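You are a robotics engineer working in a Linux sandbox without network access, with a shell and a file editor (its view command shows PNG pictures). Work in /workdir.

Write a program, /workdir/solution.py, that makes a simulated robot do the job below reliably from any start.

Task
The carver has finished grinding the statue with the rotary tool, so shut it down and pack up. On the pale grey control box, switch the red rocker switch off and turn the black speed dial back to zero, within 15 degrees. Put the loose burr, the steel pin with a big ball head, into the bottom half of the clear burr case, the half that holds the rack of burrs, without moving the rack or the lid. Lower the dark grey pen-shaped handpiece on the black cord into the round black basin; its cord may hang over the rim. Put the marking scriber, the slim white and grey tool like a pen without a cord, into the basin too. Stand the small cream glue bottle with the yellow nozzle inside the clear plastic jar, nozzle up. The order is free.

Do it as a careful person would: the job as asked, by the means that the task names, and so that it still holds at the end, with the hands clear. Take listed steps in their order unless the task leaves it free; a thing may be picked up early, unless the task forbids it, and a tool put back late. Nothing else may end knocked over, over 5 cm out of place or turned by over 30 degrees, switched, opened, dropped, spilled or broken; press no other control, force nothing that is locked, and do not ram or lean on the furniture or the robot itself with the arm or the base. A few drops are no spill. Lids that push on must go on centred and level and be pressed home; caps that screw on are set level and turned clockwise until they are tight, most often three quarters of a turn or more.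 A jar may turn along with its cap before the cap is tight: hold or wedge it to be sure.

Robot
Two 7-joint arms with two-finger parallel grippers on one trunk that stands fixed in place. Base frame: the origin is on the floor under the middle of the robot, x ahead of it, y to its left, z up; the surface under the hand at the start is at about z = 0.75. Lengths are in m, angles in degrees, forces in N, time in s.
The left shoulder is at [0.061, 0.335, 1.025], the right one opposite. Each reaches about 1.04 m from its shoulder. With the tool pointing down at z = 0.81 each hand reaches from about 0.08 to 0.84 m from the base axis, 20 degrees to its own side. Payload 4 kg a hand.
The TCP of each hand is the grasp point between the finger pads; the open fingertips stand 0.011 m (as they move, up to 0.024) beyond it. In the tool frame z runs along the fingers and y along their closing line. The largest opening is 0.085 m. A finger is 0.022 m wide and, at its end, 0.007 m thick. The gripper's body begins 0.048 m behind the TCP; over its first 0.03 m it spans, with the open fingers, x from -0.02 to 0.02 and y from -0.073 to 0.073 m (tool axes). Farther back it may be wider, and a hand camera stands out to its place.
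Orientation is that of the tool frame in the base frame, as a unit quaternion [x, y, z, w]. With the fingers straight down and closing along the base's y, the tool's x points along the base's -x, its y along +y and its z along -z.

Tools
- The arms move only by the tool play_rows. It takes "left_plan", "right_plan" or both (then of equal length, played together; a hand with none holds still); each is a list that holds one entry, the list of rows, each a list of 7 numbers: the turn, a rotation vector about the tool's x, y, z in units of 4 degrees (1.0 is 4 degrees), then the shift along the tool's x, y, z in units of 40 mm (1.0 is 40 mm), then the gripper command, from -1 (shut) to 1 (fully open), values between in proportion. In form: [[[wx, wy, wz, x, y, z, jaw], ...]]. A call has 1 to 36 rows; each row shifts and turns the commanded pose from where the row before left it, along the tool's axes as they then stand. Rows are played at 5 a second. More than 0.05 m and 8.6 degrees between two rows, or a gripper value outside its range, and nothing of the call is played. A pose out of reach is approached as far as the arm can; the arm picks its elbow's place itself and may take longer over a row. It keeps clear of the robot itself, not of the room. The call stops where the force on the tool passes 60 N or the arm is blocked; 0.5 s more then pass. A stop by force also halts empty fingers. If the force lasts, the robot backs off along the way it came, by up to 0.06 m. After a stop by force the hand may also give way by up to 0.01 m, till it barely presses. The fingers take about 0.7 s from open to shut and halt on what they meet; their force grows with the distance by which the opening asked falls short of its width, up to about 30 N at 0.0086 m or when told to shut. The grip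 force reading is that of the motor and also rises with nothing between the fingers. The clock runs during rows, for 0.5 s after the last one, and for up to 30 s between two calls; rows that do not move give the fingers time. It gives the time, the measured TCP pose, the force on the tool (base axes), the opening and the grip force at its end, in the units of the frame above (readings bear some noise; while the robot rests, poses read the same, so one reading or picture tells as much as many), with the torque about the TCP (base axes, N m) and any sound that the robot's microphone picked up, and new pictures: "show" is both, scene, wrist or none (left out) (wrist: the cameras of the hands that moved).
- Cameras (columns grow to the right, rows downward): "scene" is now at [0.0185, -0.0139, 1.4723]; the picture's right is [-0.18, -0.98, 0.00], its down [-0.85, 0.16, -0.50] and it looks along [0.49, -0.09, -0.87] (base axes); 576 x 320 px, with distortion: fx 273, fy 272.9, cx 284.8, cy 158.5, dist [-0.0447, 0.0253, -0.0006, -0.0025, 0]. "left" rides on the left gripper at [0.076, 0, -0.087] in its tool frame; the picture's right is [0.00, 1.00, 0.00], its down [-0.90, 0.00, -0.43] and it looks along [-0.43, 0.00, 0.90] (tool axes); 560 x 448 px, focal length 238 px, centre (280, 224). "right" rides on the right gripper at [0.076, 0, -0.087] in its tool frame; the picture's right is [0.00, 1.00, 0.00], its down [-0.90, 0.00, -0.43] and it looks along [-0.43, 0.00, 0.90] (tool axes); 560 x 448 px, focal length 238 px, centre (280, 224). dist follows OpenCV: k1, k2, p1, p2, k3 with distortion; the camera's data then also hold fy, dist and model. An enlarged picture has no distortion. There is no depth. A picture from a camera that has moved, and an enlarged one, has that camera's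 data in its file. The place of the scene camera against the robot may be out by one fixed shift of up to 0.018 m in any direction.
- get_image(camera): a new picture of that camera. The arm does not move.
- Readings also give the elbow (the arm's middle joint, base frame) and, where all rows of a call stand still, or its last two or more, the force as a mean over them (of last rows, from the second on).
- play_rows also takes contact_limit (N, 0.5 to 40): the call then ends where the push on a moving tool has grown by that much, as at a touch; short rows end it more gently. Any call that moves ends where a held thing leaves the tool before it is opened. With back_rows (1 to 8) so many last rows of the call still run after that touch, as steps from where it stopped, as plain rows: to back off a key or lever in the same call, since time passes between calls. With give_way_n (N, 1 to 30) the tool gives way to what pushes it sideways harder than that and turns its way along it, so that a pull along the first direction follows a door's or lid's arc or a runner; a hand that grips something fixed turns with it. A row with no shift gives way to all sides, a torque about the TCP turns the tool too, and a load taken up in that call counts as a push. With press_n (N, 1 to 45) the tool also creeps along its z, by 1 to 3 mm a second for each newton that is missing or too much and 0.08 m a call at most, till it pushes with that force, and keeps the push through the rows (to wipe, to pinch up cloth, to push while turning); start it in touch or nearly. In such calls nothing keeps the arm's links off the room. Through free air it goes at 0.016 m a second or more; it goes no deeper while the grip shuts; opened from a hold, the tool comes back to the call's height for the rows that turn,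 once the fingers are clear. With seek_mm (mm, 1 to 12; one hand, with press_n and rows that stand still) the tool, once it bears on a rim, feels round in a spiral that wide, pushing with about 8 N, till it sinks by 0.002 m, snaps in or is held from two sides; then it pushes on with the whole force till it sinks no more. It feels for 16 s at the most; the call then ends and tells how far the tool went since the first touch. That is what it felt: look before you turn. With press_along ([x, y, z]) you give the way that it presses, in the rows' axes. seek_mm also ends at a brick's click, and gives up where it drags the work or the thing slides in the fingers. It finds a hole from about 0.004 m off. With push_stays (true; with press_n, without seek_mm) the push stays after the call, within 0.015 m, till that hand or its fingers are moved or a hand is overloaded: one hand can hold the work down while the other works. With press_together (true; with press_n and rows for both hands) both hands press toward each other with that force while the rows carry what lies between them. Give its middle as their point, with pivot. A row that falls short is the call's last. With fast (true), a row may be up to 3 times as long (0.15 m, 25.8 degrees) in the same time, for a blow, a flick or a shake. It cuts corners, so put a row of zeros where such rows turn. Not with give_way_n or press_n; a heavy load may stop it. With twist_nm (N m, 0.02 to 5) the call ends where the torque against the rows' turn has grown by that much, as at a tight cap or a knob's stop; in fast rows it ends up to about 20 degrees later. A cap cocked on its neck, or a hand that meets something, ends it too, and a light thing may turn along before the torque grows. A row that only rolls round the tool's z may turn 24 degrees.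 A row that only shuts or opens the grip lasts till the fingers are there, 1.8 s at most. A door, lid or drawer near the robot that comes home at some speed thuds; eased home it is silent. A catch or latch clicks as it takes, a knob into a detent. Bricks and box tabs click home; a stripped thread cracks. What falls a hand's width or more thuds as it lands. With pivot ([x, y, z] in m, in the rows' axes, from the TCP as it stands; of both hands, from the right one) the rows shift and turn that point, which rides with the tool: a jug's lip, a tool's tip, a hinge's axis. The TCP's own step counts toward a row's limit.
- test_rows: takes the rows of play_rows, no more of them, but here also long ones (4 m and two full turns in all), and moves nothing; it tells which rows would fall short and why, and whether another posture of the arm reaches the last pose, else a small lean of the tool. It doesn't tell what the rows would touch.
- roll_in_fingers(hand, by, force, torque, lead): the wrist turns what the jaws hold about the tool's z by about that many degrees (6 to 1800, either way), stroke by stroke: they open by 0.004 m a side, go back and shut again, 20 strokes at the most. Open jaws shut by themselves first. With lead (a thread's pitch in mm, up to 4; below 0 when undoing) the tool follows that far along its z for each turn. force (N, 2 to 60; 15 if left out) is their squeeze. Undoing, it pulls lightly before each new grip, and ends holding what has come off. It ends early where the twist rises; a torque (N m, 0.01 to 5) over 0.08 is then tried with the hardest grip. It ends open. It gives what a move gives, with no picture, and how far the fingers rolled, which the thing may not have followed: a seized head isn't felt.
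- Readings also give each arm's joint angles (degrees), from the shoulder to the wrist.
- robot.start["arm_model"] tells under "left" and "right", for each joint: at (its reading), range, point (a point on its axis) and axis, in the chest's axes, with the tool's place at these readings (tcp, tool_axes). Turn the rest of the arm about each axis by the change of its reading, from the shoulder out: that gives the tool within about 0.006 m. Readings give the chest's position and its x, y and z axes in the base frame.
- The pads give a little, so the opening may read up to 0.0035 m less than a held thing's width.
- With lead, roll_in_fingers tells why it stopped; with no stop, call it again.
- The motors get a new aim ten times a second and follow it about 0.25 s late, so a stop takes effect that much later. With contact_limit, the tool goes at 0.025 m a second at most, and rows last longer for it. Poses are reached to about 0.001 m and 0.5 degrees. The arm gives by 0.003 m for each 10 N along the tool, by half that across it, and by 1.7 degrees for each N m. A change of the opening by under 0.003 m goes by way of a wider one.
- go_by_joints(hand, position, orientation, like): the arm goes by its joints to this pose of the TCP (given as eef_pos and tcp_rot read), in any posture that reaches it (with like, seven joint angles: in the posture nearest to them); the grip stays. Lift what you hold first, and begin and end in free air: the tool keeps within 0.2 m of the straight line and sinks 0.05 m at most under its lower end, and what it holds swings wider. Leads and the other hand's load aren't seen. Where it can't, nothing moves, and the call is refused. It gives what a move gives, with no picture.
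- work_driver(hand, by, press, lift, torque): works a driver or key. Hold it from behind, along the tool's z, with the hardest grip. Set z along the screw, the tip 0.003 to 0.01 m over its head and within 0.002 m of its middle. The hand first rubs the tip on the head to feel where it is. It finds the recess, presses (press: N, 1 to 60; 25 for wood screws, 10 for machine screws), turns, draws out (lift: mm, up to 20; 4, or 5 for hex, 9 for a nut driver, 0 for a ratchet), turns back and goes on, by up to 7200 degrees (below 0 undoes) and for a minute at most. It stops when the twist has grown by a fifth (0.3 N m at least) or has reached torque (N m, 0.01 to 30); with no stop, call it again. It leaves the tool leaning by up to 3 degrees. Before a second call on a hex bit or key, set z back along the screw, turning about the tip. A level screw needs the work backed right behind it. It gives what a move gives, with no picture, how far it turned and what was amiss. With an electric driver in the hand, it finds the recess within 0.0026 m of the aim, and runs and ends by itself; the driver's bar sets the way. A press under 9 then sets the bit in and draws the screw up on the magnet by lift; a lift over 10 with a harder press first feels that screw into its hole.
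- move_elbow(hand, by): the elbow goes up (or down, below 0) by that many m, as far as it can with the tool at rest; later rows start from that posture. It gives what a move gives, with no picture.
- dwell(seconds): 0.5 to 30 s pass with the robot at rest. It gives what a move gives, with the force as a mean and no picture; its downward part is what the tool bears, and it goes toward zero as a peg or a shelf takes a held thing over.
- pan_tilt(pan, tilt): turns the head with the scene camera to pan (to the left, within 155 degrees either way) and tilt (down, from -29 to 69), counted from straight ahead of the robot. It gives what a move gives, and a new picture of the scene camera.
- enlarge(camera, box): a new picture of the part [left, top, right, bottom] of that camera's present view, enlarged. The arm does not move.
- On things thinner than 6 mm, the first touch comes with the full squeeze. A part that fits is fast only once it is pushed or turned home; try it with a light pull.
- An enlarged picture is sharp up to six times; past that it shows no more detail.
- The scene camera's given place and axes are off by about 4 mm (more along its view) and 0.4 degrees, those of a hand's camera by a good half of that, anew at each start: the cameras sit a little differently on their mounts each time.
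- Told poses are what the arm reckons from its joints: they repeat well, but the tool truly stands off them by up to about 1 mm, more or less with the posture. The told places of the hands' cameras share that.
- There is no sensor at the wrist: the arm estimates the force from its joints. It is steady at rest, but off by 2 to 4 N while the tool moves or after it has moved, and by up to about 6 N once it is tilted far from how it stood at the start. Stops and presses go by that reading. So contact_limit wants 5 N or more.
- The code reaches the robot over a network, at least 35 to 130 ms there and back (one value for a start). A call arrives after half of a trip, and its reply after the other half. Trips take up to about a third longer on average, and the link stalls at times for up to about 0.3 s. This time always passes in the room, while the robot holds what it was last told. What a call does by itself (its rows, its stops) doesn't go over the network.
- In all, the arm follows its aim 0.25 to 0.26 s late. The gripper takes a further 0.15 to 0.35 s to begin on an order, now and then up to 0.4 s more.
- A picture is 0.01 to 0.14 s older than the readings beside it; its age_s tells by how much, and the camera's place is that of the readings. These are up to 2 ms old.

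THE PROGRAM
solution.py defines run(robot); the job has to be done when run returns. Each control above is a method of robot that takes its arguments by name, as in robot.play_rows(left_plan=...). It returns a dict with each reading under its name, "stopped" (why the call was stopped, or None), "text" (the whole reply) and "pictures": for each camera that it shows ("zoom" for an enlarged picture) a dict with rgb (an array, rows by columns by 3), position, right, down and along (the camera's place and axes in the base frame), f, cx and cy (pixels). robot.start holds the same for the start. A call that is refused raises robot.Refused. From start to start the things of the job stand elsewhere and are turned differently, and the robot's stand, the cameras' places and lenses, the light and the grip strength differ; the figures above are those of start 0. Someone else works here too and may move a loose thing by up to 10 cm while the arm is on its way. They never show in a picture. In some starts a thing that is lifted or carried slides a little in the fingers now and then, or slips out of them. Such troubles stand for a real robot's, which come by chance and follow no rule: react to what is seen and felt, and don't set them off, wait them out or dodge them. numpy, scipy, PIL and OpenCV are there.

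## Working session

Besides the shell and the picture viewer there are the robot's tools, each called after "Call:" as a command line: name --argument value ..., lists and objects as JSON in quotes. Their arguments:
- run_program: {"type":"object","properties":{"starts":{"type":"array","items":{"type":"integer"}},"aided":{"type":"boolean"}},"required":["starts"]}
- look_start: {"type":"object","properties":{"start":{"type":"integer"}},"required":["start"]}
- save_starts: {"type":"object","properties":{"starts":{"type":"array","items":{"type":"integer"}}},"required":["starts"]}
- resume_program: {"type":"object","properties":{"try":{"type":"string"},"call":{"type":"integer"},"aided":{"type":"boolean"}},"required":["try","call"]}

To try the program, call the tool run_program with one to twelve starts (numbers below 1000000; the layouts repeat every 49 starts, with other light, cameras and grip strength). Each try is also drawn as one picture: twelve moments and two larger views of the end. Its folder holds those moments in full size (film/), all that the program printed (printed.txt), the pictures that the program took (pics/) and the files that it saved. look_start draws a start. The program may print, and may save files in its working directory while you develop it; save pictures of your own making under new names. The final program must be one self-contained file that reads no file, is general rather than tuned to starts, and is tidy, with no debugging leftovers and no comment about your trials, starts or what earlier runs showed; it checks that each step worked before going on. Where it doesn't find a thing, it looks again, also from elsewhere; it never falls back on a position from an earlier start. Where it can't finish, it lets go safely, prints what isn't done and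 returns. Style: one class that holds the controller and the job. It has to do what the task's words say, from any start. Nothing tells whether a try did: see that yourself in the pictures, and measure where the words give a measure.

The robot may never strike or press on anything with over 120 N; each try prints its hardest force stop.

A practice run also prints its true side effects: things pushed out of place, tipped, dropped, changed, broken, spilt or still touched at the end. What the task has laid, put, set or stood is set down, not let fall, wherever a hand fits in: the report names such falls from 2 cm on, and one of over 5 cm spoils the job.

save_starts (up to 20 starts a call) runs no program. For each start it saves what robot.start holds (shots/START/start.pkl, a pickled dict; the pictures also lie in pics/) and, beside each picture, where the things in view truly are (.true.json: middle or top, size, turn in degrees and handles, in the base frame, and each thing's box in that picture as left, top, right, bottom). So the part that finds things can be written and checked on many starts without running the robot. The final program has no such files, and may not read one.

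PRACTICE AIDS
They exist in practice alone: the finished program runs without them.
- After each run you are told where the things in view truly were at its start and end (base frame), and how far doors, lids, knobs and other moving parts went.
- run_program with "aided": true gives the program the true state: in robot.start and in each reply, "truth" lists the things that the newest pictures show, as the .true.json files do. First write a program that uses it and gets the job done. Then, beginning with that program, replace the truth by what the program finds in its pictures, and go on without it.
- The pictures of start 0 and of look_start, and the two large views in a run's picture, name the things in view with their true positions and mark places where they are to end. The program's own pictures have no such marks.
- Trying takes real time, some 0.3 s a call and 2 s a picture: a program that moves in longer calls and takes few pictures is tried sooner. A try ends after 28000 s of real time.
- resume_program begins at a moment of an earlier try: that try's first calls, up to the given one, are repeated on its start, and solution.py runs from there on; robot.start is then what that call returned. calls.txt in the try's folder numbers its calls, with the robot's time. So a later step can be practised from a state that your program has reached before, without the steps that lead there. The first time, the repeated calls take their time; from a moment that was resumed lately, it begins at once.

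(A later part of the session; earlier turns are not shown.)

```bash
cd /workdir; cat src/20_vision.py src/30_shapes.py
```

```text
# ---------------------------------------------------------------- pictures

def project(view, points):
    """Columns and rows at which points appear."""
    local = (points - view["position"]) @ np.array([view["right"], view["down"], view["along"]]).T
    scale = view["f"] / np.maximum(local[..., 2], 1e-3)
    return view["cx"] + local[..., 0] * scale, view["cy"] + local[..., 1] * scale


def pixel_size(view, point):
    return float((point - view["position"]) @ view["along"]) / view["f"]


def make_view(picture, tool=None, opening=0.0):
    """A picture with its colour measures, which are NaN where the gripper hides the bench."""
    view = dict(picture)
    r, g, b = cv2.GaussianBlur(picture["rgb"].astype(np.float32), (0, 0), 0.7).transpose(2, 0, 1)
    measures = {"pale": (g - r) / (r + g + 8), "yellow": (g - b) / (g + b + 8),
                "light": np.log(g + b + 16), "dark": -np.log(r + 8)}
    measures["red"] = -measures["pale"]
    hidden = np.zeros(r.shape, np.uint8)
    if tool is not None:
        sections = gripper_sections(opening)[:4]
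        for side, part in itertools.product((-1, 1), (slice(0, 3), slice(2, 4))):
            corners = [(x, side * y, z) for z, half, low, high in sections[part] for x in (low, high)
                       for y in (half + 0.001, opening / 2 - 0.001 if z > -0.05 else -0.01)]
            outline = np.stack(project(view, tool[0] + np.array(corners) @ tool[1].T), -1)
            cv2.fillConvexPoly(hidden, cv2.convexHull(outline.astype(np.int32)), 1)
    for name, image in measures.items():
        view[name] = np.pad(np.where(hidden, np.nan, image), 1, constant_values=np.nan)
    return view


def sample(view, measure, points):
    image = view[measure]
    column, row = project(view, points)
    return image[np.clip(row + 1, 0, image.shape[0] - 1).astype(int),
                 np.clip(column + 1, 0, image.shape[1] - 1).astype(int)]


# ---------------------------------------------------------------- outlines
# A shape is a list of clues in the thing's own frame. An edge clue says that a measure is greater
# by `contrast` inside a silhouette than outside it; an area clue, that it exceeds a level; a lone
# clue, that it is greater at some points than anywhere on a fence; a busy clue, that it keeps
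# changing along a row of points.

def edge(measure, contrast, *runs):
    """Each run lists rows of: point, tangent, radius round the point, half extent about it."""
    return {"measure": measure, "contrast": contrast, "rows": np.vstack(runs)}


def area(measure, low, high, points):
    return {"measure": measure, "levels": (low, high), "rows": np.array(points, float)}


def lone(measure, contrast, points, fence):
    return {"measure": measure, "contrast": contrast, "rows": np.array(points + fence, float), "inside": len(points)}


def busy(measure, low, high, points):
    return {"measure": measure, "changes": (low, high), "rows": np.array(points, float)}


def line(start, end, count, radius=0.0, extent=(0, 0, 0)):
    """A straight edge that has the thing on its left, seen from above."""
    start, end = np.array(start, float), np.array(end, float)
    radii = np.interp(np.linspace(0, 1, count), [0, 1], np.broadcast_to(radius, 2))
    return np.array([[*point, *normalised(end - start), r, *extent]
                     for point, r in zip(np.linspace(start, end, count), radii)])


def both_sides(run):
    return np.vstack([run, run * [1, 1, 1, -1, -1, -1, 1, 1, 1, 1]])


def tube(start, end, height, radius, count):
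    """A round bar along x; the radius may be a pair, for its two ends."""
    return both_sides(line((start, 0, height), (end, 0, height), count, radius))


def ring(centre, radius, count, round_off=0.0, half_height=0.0):
    return np.array([[*(centre + (radius - round_off) * unit(a)), *unit(a + 90), round_off, 0, 0, half_height]
                     for a in np.linspace(0, 360, count, endpoint=False)])


def sides(corners, low, high, count):
    """The upright walls along a counter-clockwise path of corners."""
    path = np.array([(x, y, (low + high) / 2) for x, y in corners])
    return np.vstack([line(a + 0.12 * (b - a), b - 0.12 * (b - a), count, 0, (0, 0, (high - low) / 2))
                      for a, b in zip(path, path[1:])])


def box(x0, x1, y0, y1, low, high, count):
    return sides([(x0, y0), (x1, y0), (x1, y1), (x0, y1), (x0, y0)], low, high, count)


def tube_end(x, height, half_width):
    """The flat end of a bar that lies along x, about the origin."""
    side = np.sign(x) * half_width
    return line((x, -side, height), (x, side, height), 3, 0, (0, 0, half_width))


def disc(centre, radius, count=8):
    return ring(np.array(centre, float), radius, count)[:, :3]


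def agreement(view, clue, pose, gap):
    """How well a clue fits the picture at each pose, from 0 to 1; unseen parts count as doubtful."""
    position, R = pose[0][:, None].astype(np.float32), np.swapaxes(pose[1], 1, 2).astype(np.float32)
    rows = clue["rows"].astype(np.float32)
    points = position + rows[:, :3] @ R
    if "levels" in clue:
        low, high = clue["levels"]
        value = np.clip((sample(view, clue["measure"], points) - low) / (high - low), 0, 1)
    elif "changes" in clue:
        low, high = clue["changes"]
        value = np.clip((np.abs(np.diff(sample(view, clue["measure"], points))) - low) / (high - low), 0, 1)
    elif "inside" in clue:
        inside, fence = np.split(sample(view, clue["measure"], points), [clue["inside"]], 1)
        value = np.tanh(np.maximum(inside - fence.max(1, keepdims=True), 0) / clue["contrast"])
    else:
        outward = normalised(np.cross(points - view["position"].astype(np.float32), rows[:, 3:6] @ R))
        extent, radius = rows[:, 7:] @ R, rows[:, 6:7]
        points = points + extent * np.sign((outward * extent).sum(-1, keepdims=True))
        inset = np.where((radius > 0) & (radius < 0.002), radius, gap)
        step = (sample(view, clue["measure"], points + (radius - inset) * outward)
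                - sample(view, clue["measure"], points + (radius + gap) * outward))
        value = np.tanh(np.maximum(step, 0) / clue["contrast"])
    return np.nan_to_num(value, nan=0.3).mean(1)


def fit_scores(view, clues, pose, gap, least=0.0):
    """The geometric mean of all clues; a pose scores 0 as soon as one clue falls below `least`."""
    scores = np.zeros(len(pose[0]))
    for first in range(0, len(scores), 20000):
        alive = np.arange(first, min(first + 20000, len(scores)))
        product = np.ones(len(alive))
        for clue in clues:
            value = agreement(view, clue, (pose[0][alive], pose[1][alive]), gap)
            alive, product = alive[value >= least], (product * (value + 1e-3))[value >= least]
        scores[alive] = product ** (1 / len(clues))
    return scores


def candidates(view, shape, centre, radius, count):
    """The few best rough poses of a shape within a radius of a place, at the height of that place."""
    step = shape["step"]
    offsets = np.arange(-radius, radius + step / 2, step)
    places = centre + np.stack([*np.meshgrid(offsets, offsets), np.zeros((len(offsets),) * 2)], -1).reshape(-1, 3)
    measure, level, height = shape["seed"]
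    places = places[(apart(places, centre) <= radius) & (sample(view, measure, places + height * UP) > level)]
    gap = max(0.8 * step, 1.3 * pixel_size(view, centre))
    found = []
    for heading in np.arange(0, 360, shape["turn"]):
        R = turn("z", heading)
        scores = fit_scores(view, shape["clues"], (places, np.broadcast_to(R, (len(places), 3, 3))), gap, 0.2)
        found += [(scores[i], places[i], R) for i in np.argsort(-scores)[:30] if scores[i] > 0.35]
    best = []
    for _, place, R in sorted(found, key=lambda entry: -entry[0]):
        if len(best) < count and all(apart(place, other[0]) > 0.012 for other in best):
            best.append((place, R))
    return best


def refine(view, shape, pose, slack=0.004):
    """The best pose near a rough one, and its score."""
    position, R = pose
    finest = max(0.0006, 1.2 * pixel_size(view, position))
    spread = np.arange(-3, 4) / 3
    while True:
        dx, dy, swing = grid(spread, spread, spread if shape["turn"] < 360 else [0])
        positions = position + slack * np.stack([dx, dy, 0 * dx], -1)
        turned = turn("z", swing * np.degrees(slack / shape["size"])) @ R
        best = np.argmax(fit_scores(view, shape["clues"], (positions, turned), max(0.5 * slack, finest)))
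        position, R = positions[best], turned[best]
        slack /= 2
        if slack < 0.0004:
            score = fit_scores(view, shape["clues"], (position[None], R[None]), max(0.0015, 1.3 * finest))[0]
            return (position, R), score


def best_fit(view, shape, pose):
    """Refines a pose, end for end as well; gives the better result and its score."""
    flips = [0, 180] if shape["turn"] < 360 else [0]
    return max((refine(view, shape, (pose[0], turn("z", flip) @ pose[1])) for flip in flips), key=lambda fit: fit[1])


def is_near(shape, pose, other, reach):
    """Whether two poses of a shape agree within `reach` at its middle and twice that at its ends."""
    swing = np.radians(turn_between(pose[1], other[1])) * shape["size"] * (shape["turn"] < 360)
    return apart(pose[0], other[0]) < reach and swing < 2 * reach


CAMERA_SHIFTS = grid(np.arange(-15, 16) * 0.0004, np.arange(-15, 16) * 0.0004, np.arange(-6, 7) * 0.0015).T


def fingertip_fit(view, tool, opening):
    """How well the empty fingertips match a picture for each of the camera's possible shifts."""
    tip, half, corner = fingertips(opening), opening / 2 + 0.0004, 0.0035
    x, z = 0.011 - corner, tip - corner
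    ends = (line((x, half + 0.005, z), (x, half + 0.001, z), 4, corner),
            line((x, -half - 0.001, z), (x, -half - 0.005, z), 4, corner))
    pads = line((0.007, half, tip), (-0.007, half, tip), 4), line((-0.007, -half, tip), (0.007, -half, tip), 4)
    clues = [edge(measure, contrast, *part) for part in (ends, pads)
             for measure, contrast in (("dark", 0.8), ("pale", 0.2))]
    around = [(0.02, side * (half + y), tip) for side in (-1, 1) for y in (-0.006, 0, 0.006)]
    backdrop = agreement(view, area("red", 0.1, 0.25, around), (tool[0][None], tool[1][None]), 0)[0]
    shifts = CAMERA_SHIFTS @ np.array([view["right"], view["down"], view["along"]])
    poses = tool[0] - shifts, np.broadcast_to(tool[1], (len(shifts), 3, 3))
    return (backdrop * fit_scores(view, clues, poses, 0.0006)) ** 4


def litter(view, pose, low, high, width):
    """The area that light things narrower than `width` cover within bounds on a container's floor."""
    step = width / 20
    x, y = np.meshgrid(*[np.arange(a - width, b + width, step) for a, b in zip(low, high)])
    floor = pose[0] + np.stack([x, y, FLOOR + width / 3 + 0 * x], -1) @ pose[1].T
    light = np.nan_to_num(sample(view, "light", floor)).astype(np.float32)
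    ridges = cv2.morphologyEx(light, cv2.MORPH_TOPHAT, cv2.getStructuringElement(cv2.MORPH_ELLIPSE, (21, 21)))
    return (ridges[20:-20, 20:-20] > 0.35).sum() * step ** 2


def pointer_heading(view, box_pose):
    """Where the dial's white line points, in the control box's frame."""
    headings, dx, dy = grid(np.arange(0, 360, 2), *[np.linspace(-0.0015, 0.0015, 3)] * 2)
    centres = np.stack([dx, dy, DIAL_TOP + 0 * dx], -1)[:, None]
    spokes = centres + np.linspace(0.004, 0.013, 8)[:, None] * unit(headings)[:, None]
    light = np.nan_to_num(sample(view, "light", box_pose[0] + spokes @ box_pose[1].T)).mean(1)
    weights = np.maximum(light - 0.5 * (light.max() + np.median(light)), 0)
    return heading_of(weights @ unit(headings))


def display_is_dark(view, panel):
    """Whether the points of the control box's front panel are in view, with no green figures shining."""
    green, light = sample(view, "pale", panel), sample(view, "light", panel)
    return np.isnan(light).mean() < 0.05 and np.mean((green > 0.2) & (light > np.nanmedian(light) + 0.7)) < 0.003


# ---------------------------------------------------------------- the things
# Each thing's frame stands on the surface under its middle, with x along its length. A shape also
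# has its size (radius), the search steps, a test for where its middle may be, and a pass mark.

def shape(size, step, turn_step, seed, mark, *clues):
    return {"size": size, "step": step, "turn": turn_step, "seed": seed, "mark": mark, "clues": clues}


ROCKER = np.array([-0.0605, 0.034, 0.089])  # the rocker's pivot, from the dial's axis
PANEL = grid([-0.092], np.arange(-0.055, 0.055, 0.001), np.arange(0.02, 0.075, 0.001)).T
DIAL_GRIP, DIAL_TOP, DIAL_ZERO = 0.104, 0.116, 135.0
CASE_FLOOR = np.array([0.058, 0.037])  # half the length and half the width of the case's bottom half
LID = np.array([0.0, -0.076, 0.0])
BURR_SHANK = both_sides(line((-0.023, 0, 0.0016), (0.016, 0, 0.0032), 8, 0.0015))
HANDPIECE_OUTLINE = np.vstack([tube(-0.066, -0.024, 0.0135, 0.0133, 6), tube(-0.006, 0.014, 0.0135, 0.0133, 3),
                               tube(0.026, 0.068, 0.0135, (0.0112, 0.007), 6)])

SHAPES = {
    "control box": shape(
        0.09, 0.004, 4, ("pale", -0.2, 0.11), 0.68,
        edge("dark", 0.4, ring(0.1035 * UP, 0.018, 20, 0.003, 0.005)),
        edge("red", 0.25, box(-0.0738, -0.0475, 0.0247, 0.0433, 0.088, 0.092, 4)),
        edge("pale", 0.15, sides([(-0.089, -0.067), (0.0545, -0.067), (0.0545, 0.067), (-0.089, 0.067)], 0.084, 0.084, 8))),
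    "burr": shape(
        0.03, 0.002, 6, ("pale", -0.3, 0.0025), 0.89,
        edge("light", 0.45, BURR_SHANK),
        edge("pale", 0.1, BURR_SHANK),
        edge("pale", 0.1, ring(np.array([0.0225, 0, 0.0035]), 0.0035, 12, 0.0034)[np.r_[0:5, 8:12]]),
        edge("light", 0.3, tube_end(-0.026, 0.0015, 0.0005)),
        lone("light", 0.3, [(x, 0, 0.0025) for x in (-0.018, -0.008, 0.002, 0.012)],
             [(x, y, 0.002) for x in (-0.032, 0.032) for y in np.linspace(-0.009, 0.009, 13)])),
    "case": shape(
        0.09, 0.004, 4, ("pale", -0.34, 0.004), 0.76,
        edge("light", 0.2, sides([(0.058, -0.0365), (0.058, 0.0365), (-0.058, 0.0365), (-0.058, -0.0365)], 0, 0.012, 10)),
        edge("light", 0.2, sides([(-0.058, -0.039), (-0.058, -0.1127), (0.058, -0.1127), (0.058, -0.039)], 0, 0.009, 10)),
        busy("light", 0.03, 0.15, [(x, -0.004, 0.045) for x in np.linspace(-0.05, 0.05, 30)]),
        area("pale", -0.26, -0.16, [(x, -0.013, 0.018) for x in np.linspace(-0.045, 0.045, 10)])),
    "handpiece": shape(
        0.09, 0.004, 4, ("pale", -0.2, 0.0135), 0.65,
        edge("pale", 0.15, HANDPIECE_OUTLINE[HANDPIECE_OUTLINE[:, 3] > 0]),
        edge("pale", 0.15, HANDPIECE_OUTLINE[HANDPIECE_OUTLINE[:, 3] < 0]),
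        edge("dark", 0.3, HANDPIECE_OUTLINE),
        edge("pale", 0.15, line((-0.076, 0.012, 0.0135), (-0.076, 0.007, 0.0135), 3),
             line((-0.076, -0.007, 0.0135), (-0.076, -0.012, 0.0135), 3), tube_end(0.08, 0.0135, 0.001))),
    "scriber": shape(
        0.085, 0.003, 3, ("pale", -0.2, 0.008), 0.65,
        edge("light", 0.5, both_sides(line((-0.012, 0, 0.008), (0.056, 0, 0.0055), 8, 0.005))),
        edge("pale", 0.15, tube(-0.072, -0.03, 0.0095, 0.0095, 6)),
        edge("pale", 0.15, tube_end(-0.078, 0.0095, 0.005)),
        edge("light", 0.3, line((-0.015, 0.003, 0.012), (-0.015, -0.003, 0.012), 3), tube_end(0.062, 0.0055, 0.003))),
    "bottle": shape(
        0.05, 0.002, 360, ("yellow", 0.25, 0.06), 0.6,
        area("pale", -0.26, -0.18, disc((0, 0, 0.06), 0.005)),
        edge("yellow", 0.2, ring(0.0565 * UP, 0.009, 24, 0, 0.0055)),
        edge("light", 0.3, ring(0.02 * UP, 0.0177, 24, 0, 0.019))),
    "fallen bottle": shape(
        0.06, 0.003, 6, ("yellow", 0.2, 0.0175), 0.6,
        edge("yellow", 0.2, tube(-0.003, 0.004, 0.0175, 0.009, 4), tube(0.014, 0.02, 0.0175, 0.0033, 3)),
        edge("light", 0.3, tube(-0.052, -0.024, 0.0175, 0.0175, 6)),
        edge("light", 0.3, tube_end(-0.0565, 0.0175, 0.01))),
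    "jar": shape(
        0.06, 0.002, 360, ("pale", -0.4, 0.094), 0.62,
        edge("light", 0.25, ring(0.0935 * UP, 0.0396, 36, 0.0013)),
        edge("light", 0.2, both_sides(ring(0.0935 * UP, 0.0396, 36, 0.0013))[36:]),
        edge("pale", 0.06, ring(0.0935 * UP, 0.0396, 36, 0.0013))),
    "basin": shape(
        0.12, 0.005, 360, ("pale", -0.3, 0.072), 0.6,
        area("pale", -0.22, -0.14, disc((0, 0, 0.072), 0.09, 12)),
        edge("dark", 0.4, ring(0.07 * UP, 0.1145, 48, 0, 0.002)),
        edge("pale", 0.12, ring(0.07 * UP, 0.1145, 48, 0, 0.002))),
}
```

```bash
cd /workdir; cat src/40_plans.py
```

```text
# ---------------------------------------------------------------- grasps and set-downs

def rail(start, end, count):
    return np.linspace(start, end, count)


def frame_edges(x, y0, y1, height):
    corners = [(-x, y0, height), (x, y0, height), (x, y1, height), (-x, y1, height)]
    return np.vstack([rail(a, b, 13) for a, b in zip(corners, corners[1:] + corners[:1])])


# Points on the top of each thing, of which the gripper keeps clear.
BULK = {
    "control box": np.vstack([frame_edges(0.07, -0.067, 0.067, 0.088) - [0.019, 0, 0], disc((0, 0, 0.116), 0.018)]),
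    "burr": rail((-0.026, 0, 0.005), (0.026, 0, 0.007), 6),
    "case": np.vstack([frame_edges(0.056, -0.036, 0.034, 0.012), frame_edges(0.058, -0.112, -0.04, 0.01),
                       rail((-0.055, 0.005, 0.057), (0.055, 0.005, 0.057), 13),
                       rail((-0.055, -0.003, 0.035), (0.055, -0.003, 0.035), 13),
                       rail((-0.055, -0.017, 0.022), (0.055, -0.017, 0.022), 13)]),
    "handpiece": np.vstack([rail((-0.09, y, 0.022), (0.07, y, 0.022), 12) for y in (-0.01, 0.01)]),
    "scriber": np.vstack([rail((-0.078, y, 0.015), (0.07, y, 0.01), 12) for y in (-0.006, 0.006)]),
    "bottle": np.vstack([disc((0, 0, 0.04), 0.0175), rail((0, 0, 0.06), (0, 0, 0.098), 3)]),
    "fallen bottle": np.vstack([rail((-0.056, y, 0.03), (0.04, 0, 0.02), 7) for y in (-0.015, 0.015)]),
    "jar": np.vstack([disc((0, 0, height), 0.045, 28) for height in (0.05, 0.094)]),
    "basin": np.vstack([disc((0, 0, 0.072), 0.115, 48), disc((0, 0, 0.072), 0.102, 48), disc((0, 0, 0.035), 0.096, 48)]),
}


def grip(yaws, pitches, lengthwise, sideways, height, depth, gap, openings, widths, touch=0.0, price=0.0):
    """One way to hold a thing: tool poses in its frame, with costs.

    The pads meet it at `height`, `depth` behind their tips, and stay `gap` over the bench, or feel for the
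    bench by up to `touch` further. With the poses go the fingers' openings before the pick and after the
    set-down, and the widths that a good hold reads."""
    yaw, pitch, x, y = grid(yaws, pitches, lengthwise, sideways)
    R = leaning(yaw, pitch, yaw)
    positions = np.stack([x, y, height + 0 * x], -1) - (fingertips(openings[0]) - depth) * R[:, :, 2]
    positions[:, 2] = np.maximum(positions[:, 2], gap - lowest_point(R, openings[0]))
    costs = price + (pitch / 25) ** 2 + 60 * np.abs(x - lengthwise[0]) + 200 * np.abs(y)
    return {"grasps": (positions, R), "costs": costs, "opening": openings[0], "release": openings[1],
            "widths": widths, "touch": touch}


def centred(grasp):
    """The grasp once the fingers have pushed the thing to their middle."""
    position, R = grasp
    return position - (position @ R[:, 1]) * R[:, 1], R


def rests_in_case(case, _):
    """Places for the burr on or just over the free floor, rolled so that the gripper leans off the rack."""
    x, y, lift, roll, tilt, flip = grid([0, -0.014, 0.014], np.arange(0.008, 0.027, 0.002), np.arange(1, 7) * 0.003,
                                        [0, 5, 10, 16, 25, 34], [0, -10, 10, -17, 17, -23, 23, -29, 29], [0, 180])
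    R = turn("xyz", -roll, tilt, flip)
    positions = np.stack([x, y, FLOOR + 0.0025 + lift], -1) - 0.0025 * R[:, :, 2]
    fits = 0.026 * np.abs(R[:, 2, 0]) < lift
    costs = 70 * lift + 8 * np.abs(x) + (tilt / 30) ** 2 + (roll / 60) ** 2
    return *compose(case, (positions[fits], R[fits])), costs[fits]


def rests_in_basin(basin, cord_heading, side_steps, wanted_side, tilt):
    """Places for a long tool on the basin's floor, best with its rear end toward the cord."""
    swing, side = grid(np.arange(-180, 180, 12), side_steps)
    R = turn("zy", cord_heading + 180 + swing, tilt)
    positions = basin[0] + (FLOOR + 0.075 * np.sin(np.radians(tilt))) * UP + side[:, None] * R[:, :, 1]
    return positions, R, swing, 15 * np.abs(np.abs(side) - wanted_side)


def rests_for_scriber(basin, cord_heading):
    positions, R, swing, costs = rests_in_basin(basin, cord_heading, [-0.03, -0.02, 0.02, 0.03], 0.03, 0)
    return positions, R, costs + 2 * np.sin(np.radians(swing)) ** 2


def rests_for_handpiece(basin, cord_heading):
    positions, R, swing, costs = rests_in_basin(basin, cord_heading, [-0.02, -0.01, 0, 0.01, 0.02], 0, 10)
    return positions, R, costs + (swing / 35) ** 2


def rests_in_jar(jar, _):
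    yaw, distance, bearing = grid(np.arange(0, 360, 15), [0, 0.005, 0.01], np.arange(0, 360, 45))
    return jar[0] + FLOOR * UP + distance[:, None] * unit(bearing), turn("z", yaw), 60 * distance


def rests_on_bench(fallen, _):
    """Places near a fallen bottle for standing it up or, at a price, laying it down more handily."""
    distance, bearing, yaw, standing = grid([0.02, 0.07, 0.12], np.arange(0, 360, 45), np.arange(0, 360, 20), [1, 0])
    R = turn("zy", yaw, -90 * standing)
    spots = fallen[0] + distance[:, None] * unit(bearing)
    positions = spots - standing[:, None] * (R @ np.array([-0.0565, 0, 0.0175]))
    costs = 5 * distance + 40 * np.maximum(0.36 - spots[:, 0], 0)
    return positions, R, costs + (1 - standing) * (8 + (wrapped(yaw - 180) / 40) ** 2)


# For each thing: its container, its rests there and its grips; how high over the bench it is carried;
# how far short a set-down may end; the area that it covers at least; points along it.
PITCHES = [0, -12, 12, -24, 24, -34, 34]
CHORES = {
    "burr": dict(
        target="case", rests=rests_in_case, carry=0.085, leeway=0.005, covers=0.00006,
        grips=[grip([90, 270], [0], [0], [0, -0.004, 0.004, -0.008, 0.008], 0, 0, 0.003,
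                    (0.066, 0.058), (0.046, 0.056), touch=0.006),
               grip([0, 180], PITCHES[:5], [-0.002, 0.005, -0.011, -0.018], [0, -0.003, 0.003], 0, 0, 0,
                    (0.014, 0.007), (0.0012, 0.0075), touch=0.003, price=2)]),
    "scriber": dict(
        target="basin", rests=rests_for_scriber, carry=0.112, leeway=0.03, covers=0.0008,
        grips=[grip([0, 180], PITCHES, [-0.032], [0, -0.007, 0.007], 0.0095, 0.007, 0.003, (0.045, 0.03), (0.008, 0.023))],
        body=rail((-0.07, 0, 0.01), (0.06, 0, 0.01), 8)),
    "handpiece": dict(
        target="basin", rests=rests_for_handpiece, carry=0.112, leeway=0.03, covers=0.0008,
        grips=[grip([0, 180], PITCHES, [-0.034], [0, -0.007, 0.007], 0.0135, 0.008, 0.004, (0.055, 0.042), (0.02, 0.033))],
        body=rail((-0.07, 0, 0.014), (0.06, 0, 0.014), 8)),
    "bottle": dict(
        target="jar", rests=rests_in_jar, carry=0.12, leeway=0.016,
        grips=[grip(range(0, 360, 15), [0, -9, 9, -18, 18, -27, 27], [0], [0], 0.054, 0, 0, (0.04, 0.026), (0.015, 0.024))]),
    "fallen bottle": dict(
        target="fallen bottle", rests=rests_on_bench, carry=0.11, leeway=0.016,
        grips=[grip([0, 180], [0, -25, 25, -40, 40], [-0.03], [0], 0.0175, 0.01, 0.003, (0.06, 0.055), (0.027, 0.04))],
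        body=rail((-0.05, 0, 0.0175), (0.03, 0, 0.0175), 4)),
}
# The part of a container's floor in which a thing is looked for, and the width that it stays under.
FLOORS = {"case": ((-0.05, -0.008), (0.05, 0.031), 0.0055), "basin": ((-0.062, -0.062), (0.062, 0.062), 0.037)}


def crowding(pose, opening, obstacles, margin=0.005):
    """Cost of tool poses for coming near the obstacles."""
    if not len(obstacles):
        return np.zeros(len(pose[0]))
    return (np.maximum(margin - clearance(pose, opening, obstacles), 0) / 0.002) ** 2


def free_rests(job, rests, others):
    """The rests, made dearer where the thing itself would lie against other things."""
    positions, R, costs = rests
    if "body" not in job or not len(others):
        return rests
    body = positions[:, None] + job["body"] @ np.swapaxes(R, 1, 2)
    nearest = cKDTree(others[:, :2]).query(body[..., :2])[0].min(1)
    return positions, R, costs + (np.maximum(0.03 - nearest, 0) / 0.008) ** 2


def best_rest(hand, hold, grasp, rests, obstacles):
    """The cheapest tool pose for setting a thing down out of this grasp, and its cost."""
    positions, R = compose(rests[:2], centred(grasp))
    costs = rests[2] + strain(hand, (positions, R)) + 100 * (R[:, 2, 2] > -0.35)
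    costs += 10 * (positions[:, 2] + lowest_point(R, hold["release"]) < BENCH + FLOOR + 0.001)
    order = np.argsort(costs)
    best = (np.inf, None)
    for batch in np.array_split(order, len(order) // 300 + 1):
        if costs[batch[0]] > best[0]:
            break
        total = costs[batch] + crowding((positions[batch], R[batch]), hold["release"], obstacles)
        if total.min() < best[0]:
            choice = batch[total.argmin()]
            best = total.min(), (positions[choice], R[choice])
    return best


def best_grasp(hand, hold, place, rests, obstacles, refused, bound):
    """The grasp (in the thing's frame) that is cheapest for both the pick and the set-down, and its cost."""
    positions, R = hold["grasps"]
    tools = compose(place, (positions, R))
    costs = hold["costs"] + strain(hand, tools) + crowding(tools, hold["opening"], obstacles)
    for position, turned in refused:
        costs += (np.linalg.norm(R - turned, axis=(1, 2)) < 0.5) * (2 + 2 * (apart(positions, position) < 0.003))
    best = (bound, None)
    for i in np.argsort(costs):
        if costs[i] > best[0]:
            break
        total = costs[i] + best_rest(hand, hold, (positions[i], R[i]), rests, obstacles)[0]
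        if total < best[0]:
            best = total, (positions[i], R[i])
    return best
```

```bash
cd /workdir; sed -n 1,300p src/50_job.py
```

```text
# ---------------------------------------------------------------- the job

# Places from which to search the bench: hand, TCP, lean away from the robot. The first two of each
# hand take in most of it.
LOOKOUTS = [("right", (0.36, -0.25, 1.05), 0), ("right", (0.66, -0.28, 1.03), 25),
            ("left", (0.38, 0.28, 1.08), 0), ("left", (0.60, 0.22, 1.06), 10),
            ("right", (0.44, -0.42, 1.02), 0), ("left", (0.40, 0.06, 1.06), 0),
            ("left", (0.36, 0.50, 1.05), 0), ("right", (0.52, -0.12, 1.04), 10),
            ("right", (0.34, -0.55, 1.05), 0), ("left", (0.56, 0.36, 1.10), 0)]
FIRST_LOOKOUT = {"case": 0, "burr": 0, "control box": 1, "basin": 2, "jar": 2, "bottle": 2,
                 "fallen bottle": 2, "scriber": 3, "handpiece": 3}
PARKED = {"left": np.array([0.36, 0.50, 1.07]), "right": np.array([0.36, -0.56, 1.07])}
ELBOW_UP = [-35.0, 8.0, 0.0, 93.0, 0.0, 80.0, 35.0]  # about the joint angles of either parked arm
CRUISE = 0.155  # how high over the bench an empty hand travels
SKIM = 0.022  # how high a load is lifted at first, and how high the burr is carried where the way is free
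ATTEMPTS = 10
TOO_DEAR = 20  # the cost from which a plan is given up
OUT_OF_REACH = "out of reach"


class PackUp:
    """Drives the two arms through the job and checks each step. Mishaps raise RuntimeError."""

    def __init__(self, robot):
        self.robot = robot
        self.readings = dict(robot.start)
        self.opening = {hand: FULL_OPENING for hand in SHOULDER}
        self.finger_fit = {hand: -600 * (CAMERA_SHIFTS ** 2).sum(1) for hand in SHOULDER}
        self.loads = {}  # by hand: what it holds, the grip, the grasp, the width and the tool's pose at the pick
        self.places = {}
        self.last_seen = {name: LOOKOUTS[number][1] for name, number in FIRST_LOOKOUT.items()}
        self.hints = {}  # by thing: a place that deserves a close look
        self.vain_searches = 0
        self.let_go = set()  # things that have left the fingers and may be in their containers
        self.refused = {name: [] for name in CHORES}
        self.litter = {"case": 0.0, "basin": 0.0}
        self.presses = 0
        self.setting = 0.0

    # ------------------------------------------------------------ moving

    def pose(self, hand):
        return (np.array(self.readings[hand + "_eef_pos"], float),
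                Rotation.from_quat(self.readings[hand + "_tcp_rot"]).as_matrix())

    def width(self, hand):
        return self.readings[hand + "_grip_width"]

    def play(self, hand, poses, **options):
        """Leads the tool through the poses, one row each; tells why it didn't get to the last, if it didn't."""
        jaw = float(np.clip(2 * self.opening[hand] / FULL_OPENING - 1, -1, 1))
        for first in range(0, len(poses), 36):
            rows, (position, R) = [], self.pose(hand)
            for target, turned in poses[first:first + 36]:
                spin = np.degrees(Rotation.from_matrix(R.T @ turned).as_rotvec())
                rows.append([*map(float, spin / 4), *map(float, (target - position) @ R / 0.04), jaw])
                position, R = target, turned
            reply = self.robot.play_rows(**{hand + "_plan": [rows]}, **options)
            self.readings.update(reply)
            if reply["stopped"]:
                return reply["stopped"]
            if np.linalg.norm(self.pose(hand)[0] - position) > 0.01 or turn_between(self.pose(hand)[1], R) > 6:
                return OUT_OF_REACH
        return None

    def path(self, hand, corners, step):
        """Poses along straight stretches, turning the way that keeps the last joint off its stop."""
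        position, R = self.pose(hand)
        yaw, lean = yaw_and_lean(R)
        roll = self.readings[hand + "_joint angles"][6] * (1 if hand == "right" else -1)
        easy = bearing_of_wrist(hand, (position, R)) + 180 + roll
        yaw, poses = easy + wrapped(yaw - easy), []
        for target, turned in corners:
            target = within_reach(hand, target, turned)
            new_yaw, new_lean = yaw_and_lean(turned)
            easy = bearing_of_wrist(hand, (target, turned)) + 180
            near = abs(wrapped(new_yaw - yaw)) < 20
            new_yaw = yaw + wrapped(new_yaw - yaw) if near else easy + wrapped(new_yaw - easy)
            angle = np.hypot(new_yaw - yaw, np.degrees(np.linalg.norm(new_lean - lean)))
            count = int(np.ceil(max(np.linalg.norm(target - position) / step, angle / 7, 1e-6)))
            for part in np.arange(1, count + 1) / count:
                R = Rotation.from_rotvec(lean + part * (new_lean - lean)).as_matrix() @ leaning(yaw + part * (new_yaw - yaw))
                place = within_reach(hand, position + part * (target - position), R)
                before = poses[-1][0] if poses else self.pose(hand)[0]
                pieces = int(np.linalg.norm(place - before) / 0.048) + 1
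                poses += [(before + (place - before) * k / pieces, R) for k in range(1, pieces + 1)]
            position, yaw, lean = target, new_yaw, new_lean
        return poses

    def move(self, hand, *corners, step=0.04, **options):
        """Moves along straight stretches; tells why it was stopped, if it was. Out of reach, it turns back."""
        start, poses = self.pose(hand), self.path(hand, corners, step)
        stopped = self.play(hand, poses + poses[-1:], **options)
        self.check_hold(hand)
        if stopped == OUT_OF_REACH:
            position, R = self.pose(hand)
            reached = np.argmin([np.linalg.norm(p - position) + turn_between(turned, R) / 300 for p, turned in poses])
            self.play(hand, self.path(hand, poses[:reached][::-1] + [start], step))
            raise RuntimeError(f"the {hand} arm can't get there")
        return stopped

    def shift(self, hand, offset, **options):
        position, R = self.pose(hand)
        return self.move(hand, (position + offset, R), **options)

    def safe_height(self, hand, R, carry=None):
        """The TCP height at which a hand and its load pass over the things on the bench, or `carry` over it."""
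        lowest = lowest_point(R, self.width(hand))
        if hand not in self.loads:
            return BENCH + CRUISE - lowest
        name, grasp = self.loads[hand]["name"], self.loads[hand]["grasp"]
        underside = (BULK[name] * [1, 1, 0] - grasp[0]) @ grasp[1] @ R.T
        return BENCH + (carry or CHORES[name]["carry"]) - min(lowest, underside[:, 2].min())

    def follow(self, hand, corners):
        if self.move(hand, *corners, step=0.025 if hand in self.loads else 0.04):
            raise RuntimeError(f"the {hand} arm was stopped on its way")

    def travel(self, hand, goal):
        """Goes to a pose over the top of the things on the bench."""
        here = self.pose(hand)
        height = max(self.safe_height(hand, R) for _, R in (here, goal))
        corners = [(np.append(position[:2], max(position[2], height)), R) for position, R in (here, goal)]
        if apart(here[0], goal[0]) < 0.03 and turn_between(here[1], goal[1]) < 20:
            corners = []
        self.follow(hand, corners + [goal])

    def low_way(self, hand, goal):
        """Corners of a way that keeps the load low by going round things: here, beside a pose, over it."""
        load, here = self.loads[hand], self.pose(hand)
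        obstacles = self.bulk(load["name"])
        tree = cKDTree(obstacles)
        options = []
        for carry, distance, bearing in itertools.product((SKIM, 0.045, 0.085), (0.05, 0.09, 0.14), range(0, 360, 15)):
            beside = goal[0] + distance * unit(bearing)
            toward_edge = max(min(here[0][0], goal[0][0], 0.27) - beside[0], 0)
            options.append((60 * carry + 5 * (apart(here[0], beside) + distance) + 40 * toward_edge, carry, beside))
        best = (np.inf, None)
        for cost, carry, beside in sorted(options, key=lambda option: option[0]):
            if cost > best[0]:
                break
            corners = [(np.append(position[:2], self.safe_height(hand, R, carry)), R)
                       for position, R in (here, (beside, goal[1]), goal)]
            poses = tuple(map(np.array, zip(*self.path(hand, corners, 0.01))))
            positions, R = compose(poses, inverse(load["grasp"]))
            body = positions[:, None] + BULK[load["name"]] @ np.swapaxes(R, 1, 2)
            gap = np.minimum(tree.query(body)[0], body[..., 2] - BENCH).min()
            over_lid = apart(positions, compose(self.places["case"], (LID, np.eye(3)))[0]).min() < 0.06
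            cost += (crowding(poses, self.width(hand), obstacles, 0.008).max() + strain(hand, poses).max()
                     + (max(0.011 - gap, 0) / 0.002) ** 2 + over_lid + 40 * (body[..., 2].max(0).min() - BENCH - carry))
            if cost < best[0]:
                best = cost, corners
        return best[1]

    def feel_toward(self, hand, goal, step, limit=6):
        """Creeps toward a pose until something resists twice over; tells how far short it ended."""
        short = np.inf
        for _ in range(4):
            stopped = self.move(hand, goal, step=step, contact_limit=limit)
            before, short = short, np.linalg.norm(self.pose(hand)[0] - goal[0])
            if not stopped or short < 0.002 or before - short < 0.002:
                break
        return short

    def set_opening(self, hand, opening):
        self.opening[hand] = opening
        self.play(hand, [self.pose(hand)] * 2)

    def check_hold(self, hand):
        load = self.loads.get(hand)
        if load and (self.width(hand) < 0.001 or abs(self.width(hand) - load["width"]) > 0.005):
            raise RuntimeError(f"the {load['name']} has slipped")

    def park(self, hand):
        """Takes a hand out of the other's way and brings its elbow back up."""
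        if apart(self.pose(hand)[0], PARKED[hand]) > 0.02:
            self.travel(hand, (PARKED[hand], leaning(180)))
            if abs(self.readings[hand + "_joint angles"][2]) > 45:
                with contextlib.suppress(self.robot.Refused):
                    self.readings.update(self.robot.go_by_joints(
                        hand=hand, position=PARKED[hand].tolist(), orientation=[1, 0, 0, 0], like=ELBOW_UP))

    def make_room(self, hand):
        self.park("left" if hand == "right" else "right")

    # ------------------------------------------------------------ seeing

    def view_of(self, hand, picture):
        """A picture with the camera's place corrected by where it has seen the fingertips."""
        shift = CAMERA_SHIFTS[np.argmax(self.finger_fit[hand])]
        position = picture["position"] + shift @ np.array([picture["right"], picture["down"], picture["along"]])
        return make_view({**picture, "position": position}, self.pose(hand), self.width(hand))

    def look(self, hand):
        reply = self.robot.get_image(camera=hand)
        self.readings.update(reply)
        picture = reply["pictures"][hand]
        if hand not in self.loads and self.width(hand) > 0.01:
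            self.finger_fit[hand] += fingertip_fit(make_view(picture), self.pose(hand), self.width(hand))
        return self.view_of(hand, picture)

    def close_up(self, hand, view, points):
        """An enlargement of the part of a view that shows the points."""
        columns, rows = project(view, points)
        height, width = view["rgb"].shape[:2]
        half = np.clip(max(np.ptp(columns), np.ptp(rows) * width / height) * 0.62 + 8, width / 12, width / 2)
        if half > 0.36 * width or "enlarged" in view:
            return view
        half = np.array([half, half * height / width])
        middle = np.clip([(columns.min() + columns.max()) / 2, (rows.min() + rows.max()) / 2], half, [width, height] - half)
        reply = self.robot.enlarge(camera=hand, box=[int(round(v)) for v in (*(middle - half), *(middle + half))])
        return self.view_of(hand, {**reply["pictures"]["zoom"], "enlarged": True})

    def spot(self, hand, view, name, centre, radius):
        """Seeks a thing round a place in a view; gives its pose and the picture that shows it, or None.

        Less evidence will do for a thing that is just where it was seen before."""
        shape, known = SHAPES[name], self.places.get(name)
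        rough = candidates(view, shape, centre, radius, 5) + ([(np.append(known[0][:2], centre[2]), known[1])] if known else [])
        for pose, score in sorted((best_fit(view, shape, pose) for pose in rough), key=lambda fit: -fit[1])[:3]:
            mark = shape["mark"] - (0.08 if known and is_near(shape, pose, known, 0.006) else 0)
            if score > mark - 0.08:
                points = np.vstack([clue["rows"][:, :3] for clue in shape["clues"]])
                closer = self.close_up(hand, view, pose[0] + points @ pose[1].T)
                pose, score = best_fit(closer, shape, pose)
                if score > mark:
                    return pose, closer
                if apart(pose[0], self.last_seen[name]) < 0.2:
                    self.hints.setdefault(name, pose[0])
        return None

    def search(self, hand, pose, names):
        """Looks down from a pose and notes the places of those of the things that it shows."""
        self.make_room(hand)
        self.opening[hand] = FULL_OPENING
        self.travel(hand, pose)
        view = self.look(hand)
        for name in names:
            below = np.append(view["position"][:2], BENCH)
            found = self.spot(hand, view, name, below, min(0.8 * (view["position"][2] - BENCH), 0.32))
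            if found:
                self.places[name] = found[0]

    def survey(self):
        for number in (2, 3, 0, 1):
            hand, position, lean = LOOKOUTS[number]
            names = [name for name, first in FIRST_LOOKOUT.items() if first == number and name != "fallen bottle"]
            self.search(hand, (np.array(position), leaning(180, lean)), names)

    def find(self, *names):
        """Searches until one of the things is seen: close up on a hint, else from the lookouts. Gives its name."""
        lookouts = sorted(LOOKOUTS, key=lambda lookout: apart(lookout[1], self.last_seen[names[0]]))
        while not any(name in self.places for name in names):
            hinted = [name for name in names if name in self.hints]
            if hinted:
                point = np.append(self.hints.pop(hinted[0])[:2], BENCH)
                hand = "left" if point[1] > -0.05 else "right"
                self.search(hand, vantage(hand, point, 0.28, 180, -UP), names)
                self.hints = {name: hint for name, hint in self.hints.items() if name not in names}
            elif lookouts:
                hand, position, lean = lookouts.pop(0)
                self.search(hand, (np.array(position), leaning(180, lean)), names)
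            else:
                self.vain_searches += 1
                raise RuntimeError(f"the {names[0]} can't be found")
        return next(name for name in names if name in self.places)

    def forget(self, name):
        if name in self.places:
            self.last_seen[name] = self.hints[name] = self.places.pop(name)[0]

    def spot_again(self, hand, name, radius=0.13):
        """Takes a new look at a thing from where the hand is; gives the picture, or None if it's gone."""
        centre = np.append(self.places[name][0][:2], BENCH)
        found = self.spot(hand, self.look(hand), name, centre, radius)
        if found:
            self.places[name] = found[0]
        return found and found[1]

    def look_down_on(self, hand, name, yaw=180, sight=-UP):
        """Brings the camera over a thing, higher each time that it isn't seen there; gives the picture."""
        self.make_room(hand)
        for distance in max(0.25, 2.3 * SHAPES[name]["size"]) + np.array([0, 0.06, 0.12, 0.06]):
            centre = self.places[name][0]
            position, R = vantage(hand, centre, distance, yaw, sight)
            rise = max(self.safe_height(hand, R) - position[2], 0)
            self.travel(hand, (position + rise * sight / sight[2], R))
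            view = self.spot_again(hand, name)
            if view and apart(self.places[name][0], centre) < 0.03:
                return view
        self.forget(name)
        raise RuntimeError(f"the {name} isn't where it was")

    # ------------------------------------------------------------ the control box

    def inspect_box(self, back):
        """Looks at the control box from `back` in front of its dial, or else from near there."""
        self.find("control box")
        self.make_room("right")
        for offset in ([-back, 0.01, 0.22], [-back - 0.02, 0.05, 0.25], [-back, -0.05, 0.25]):
```

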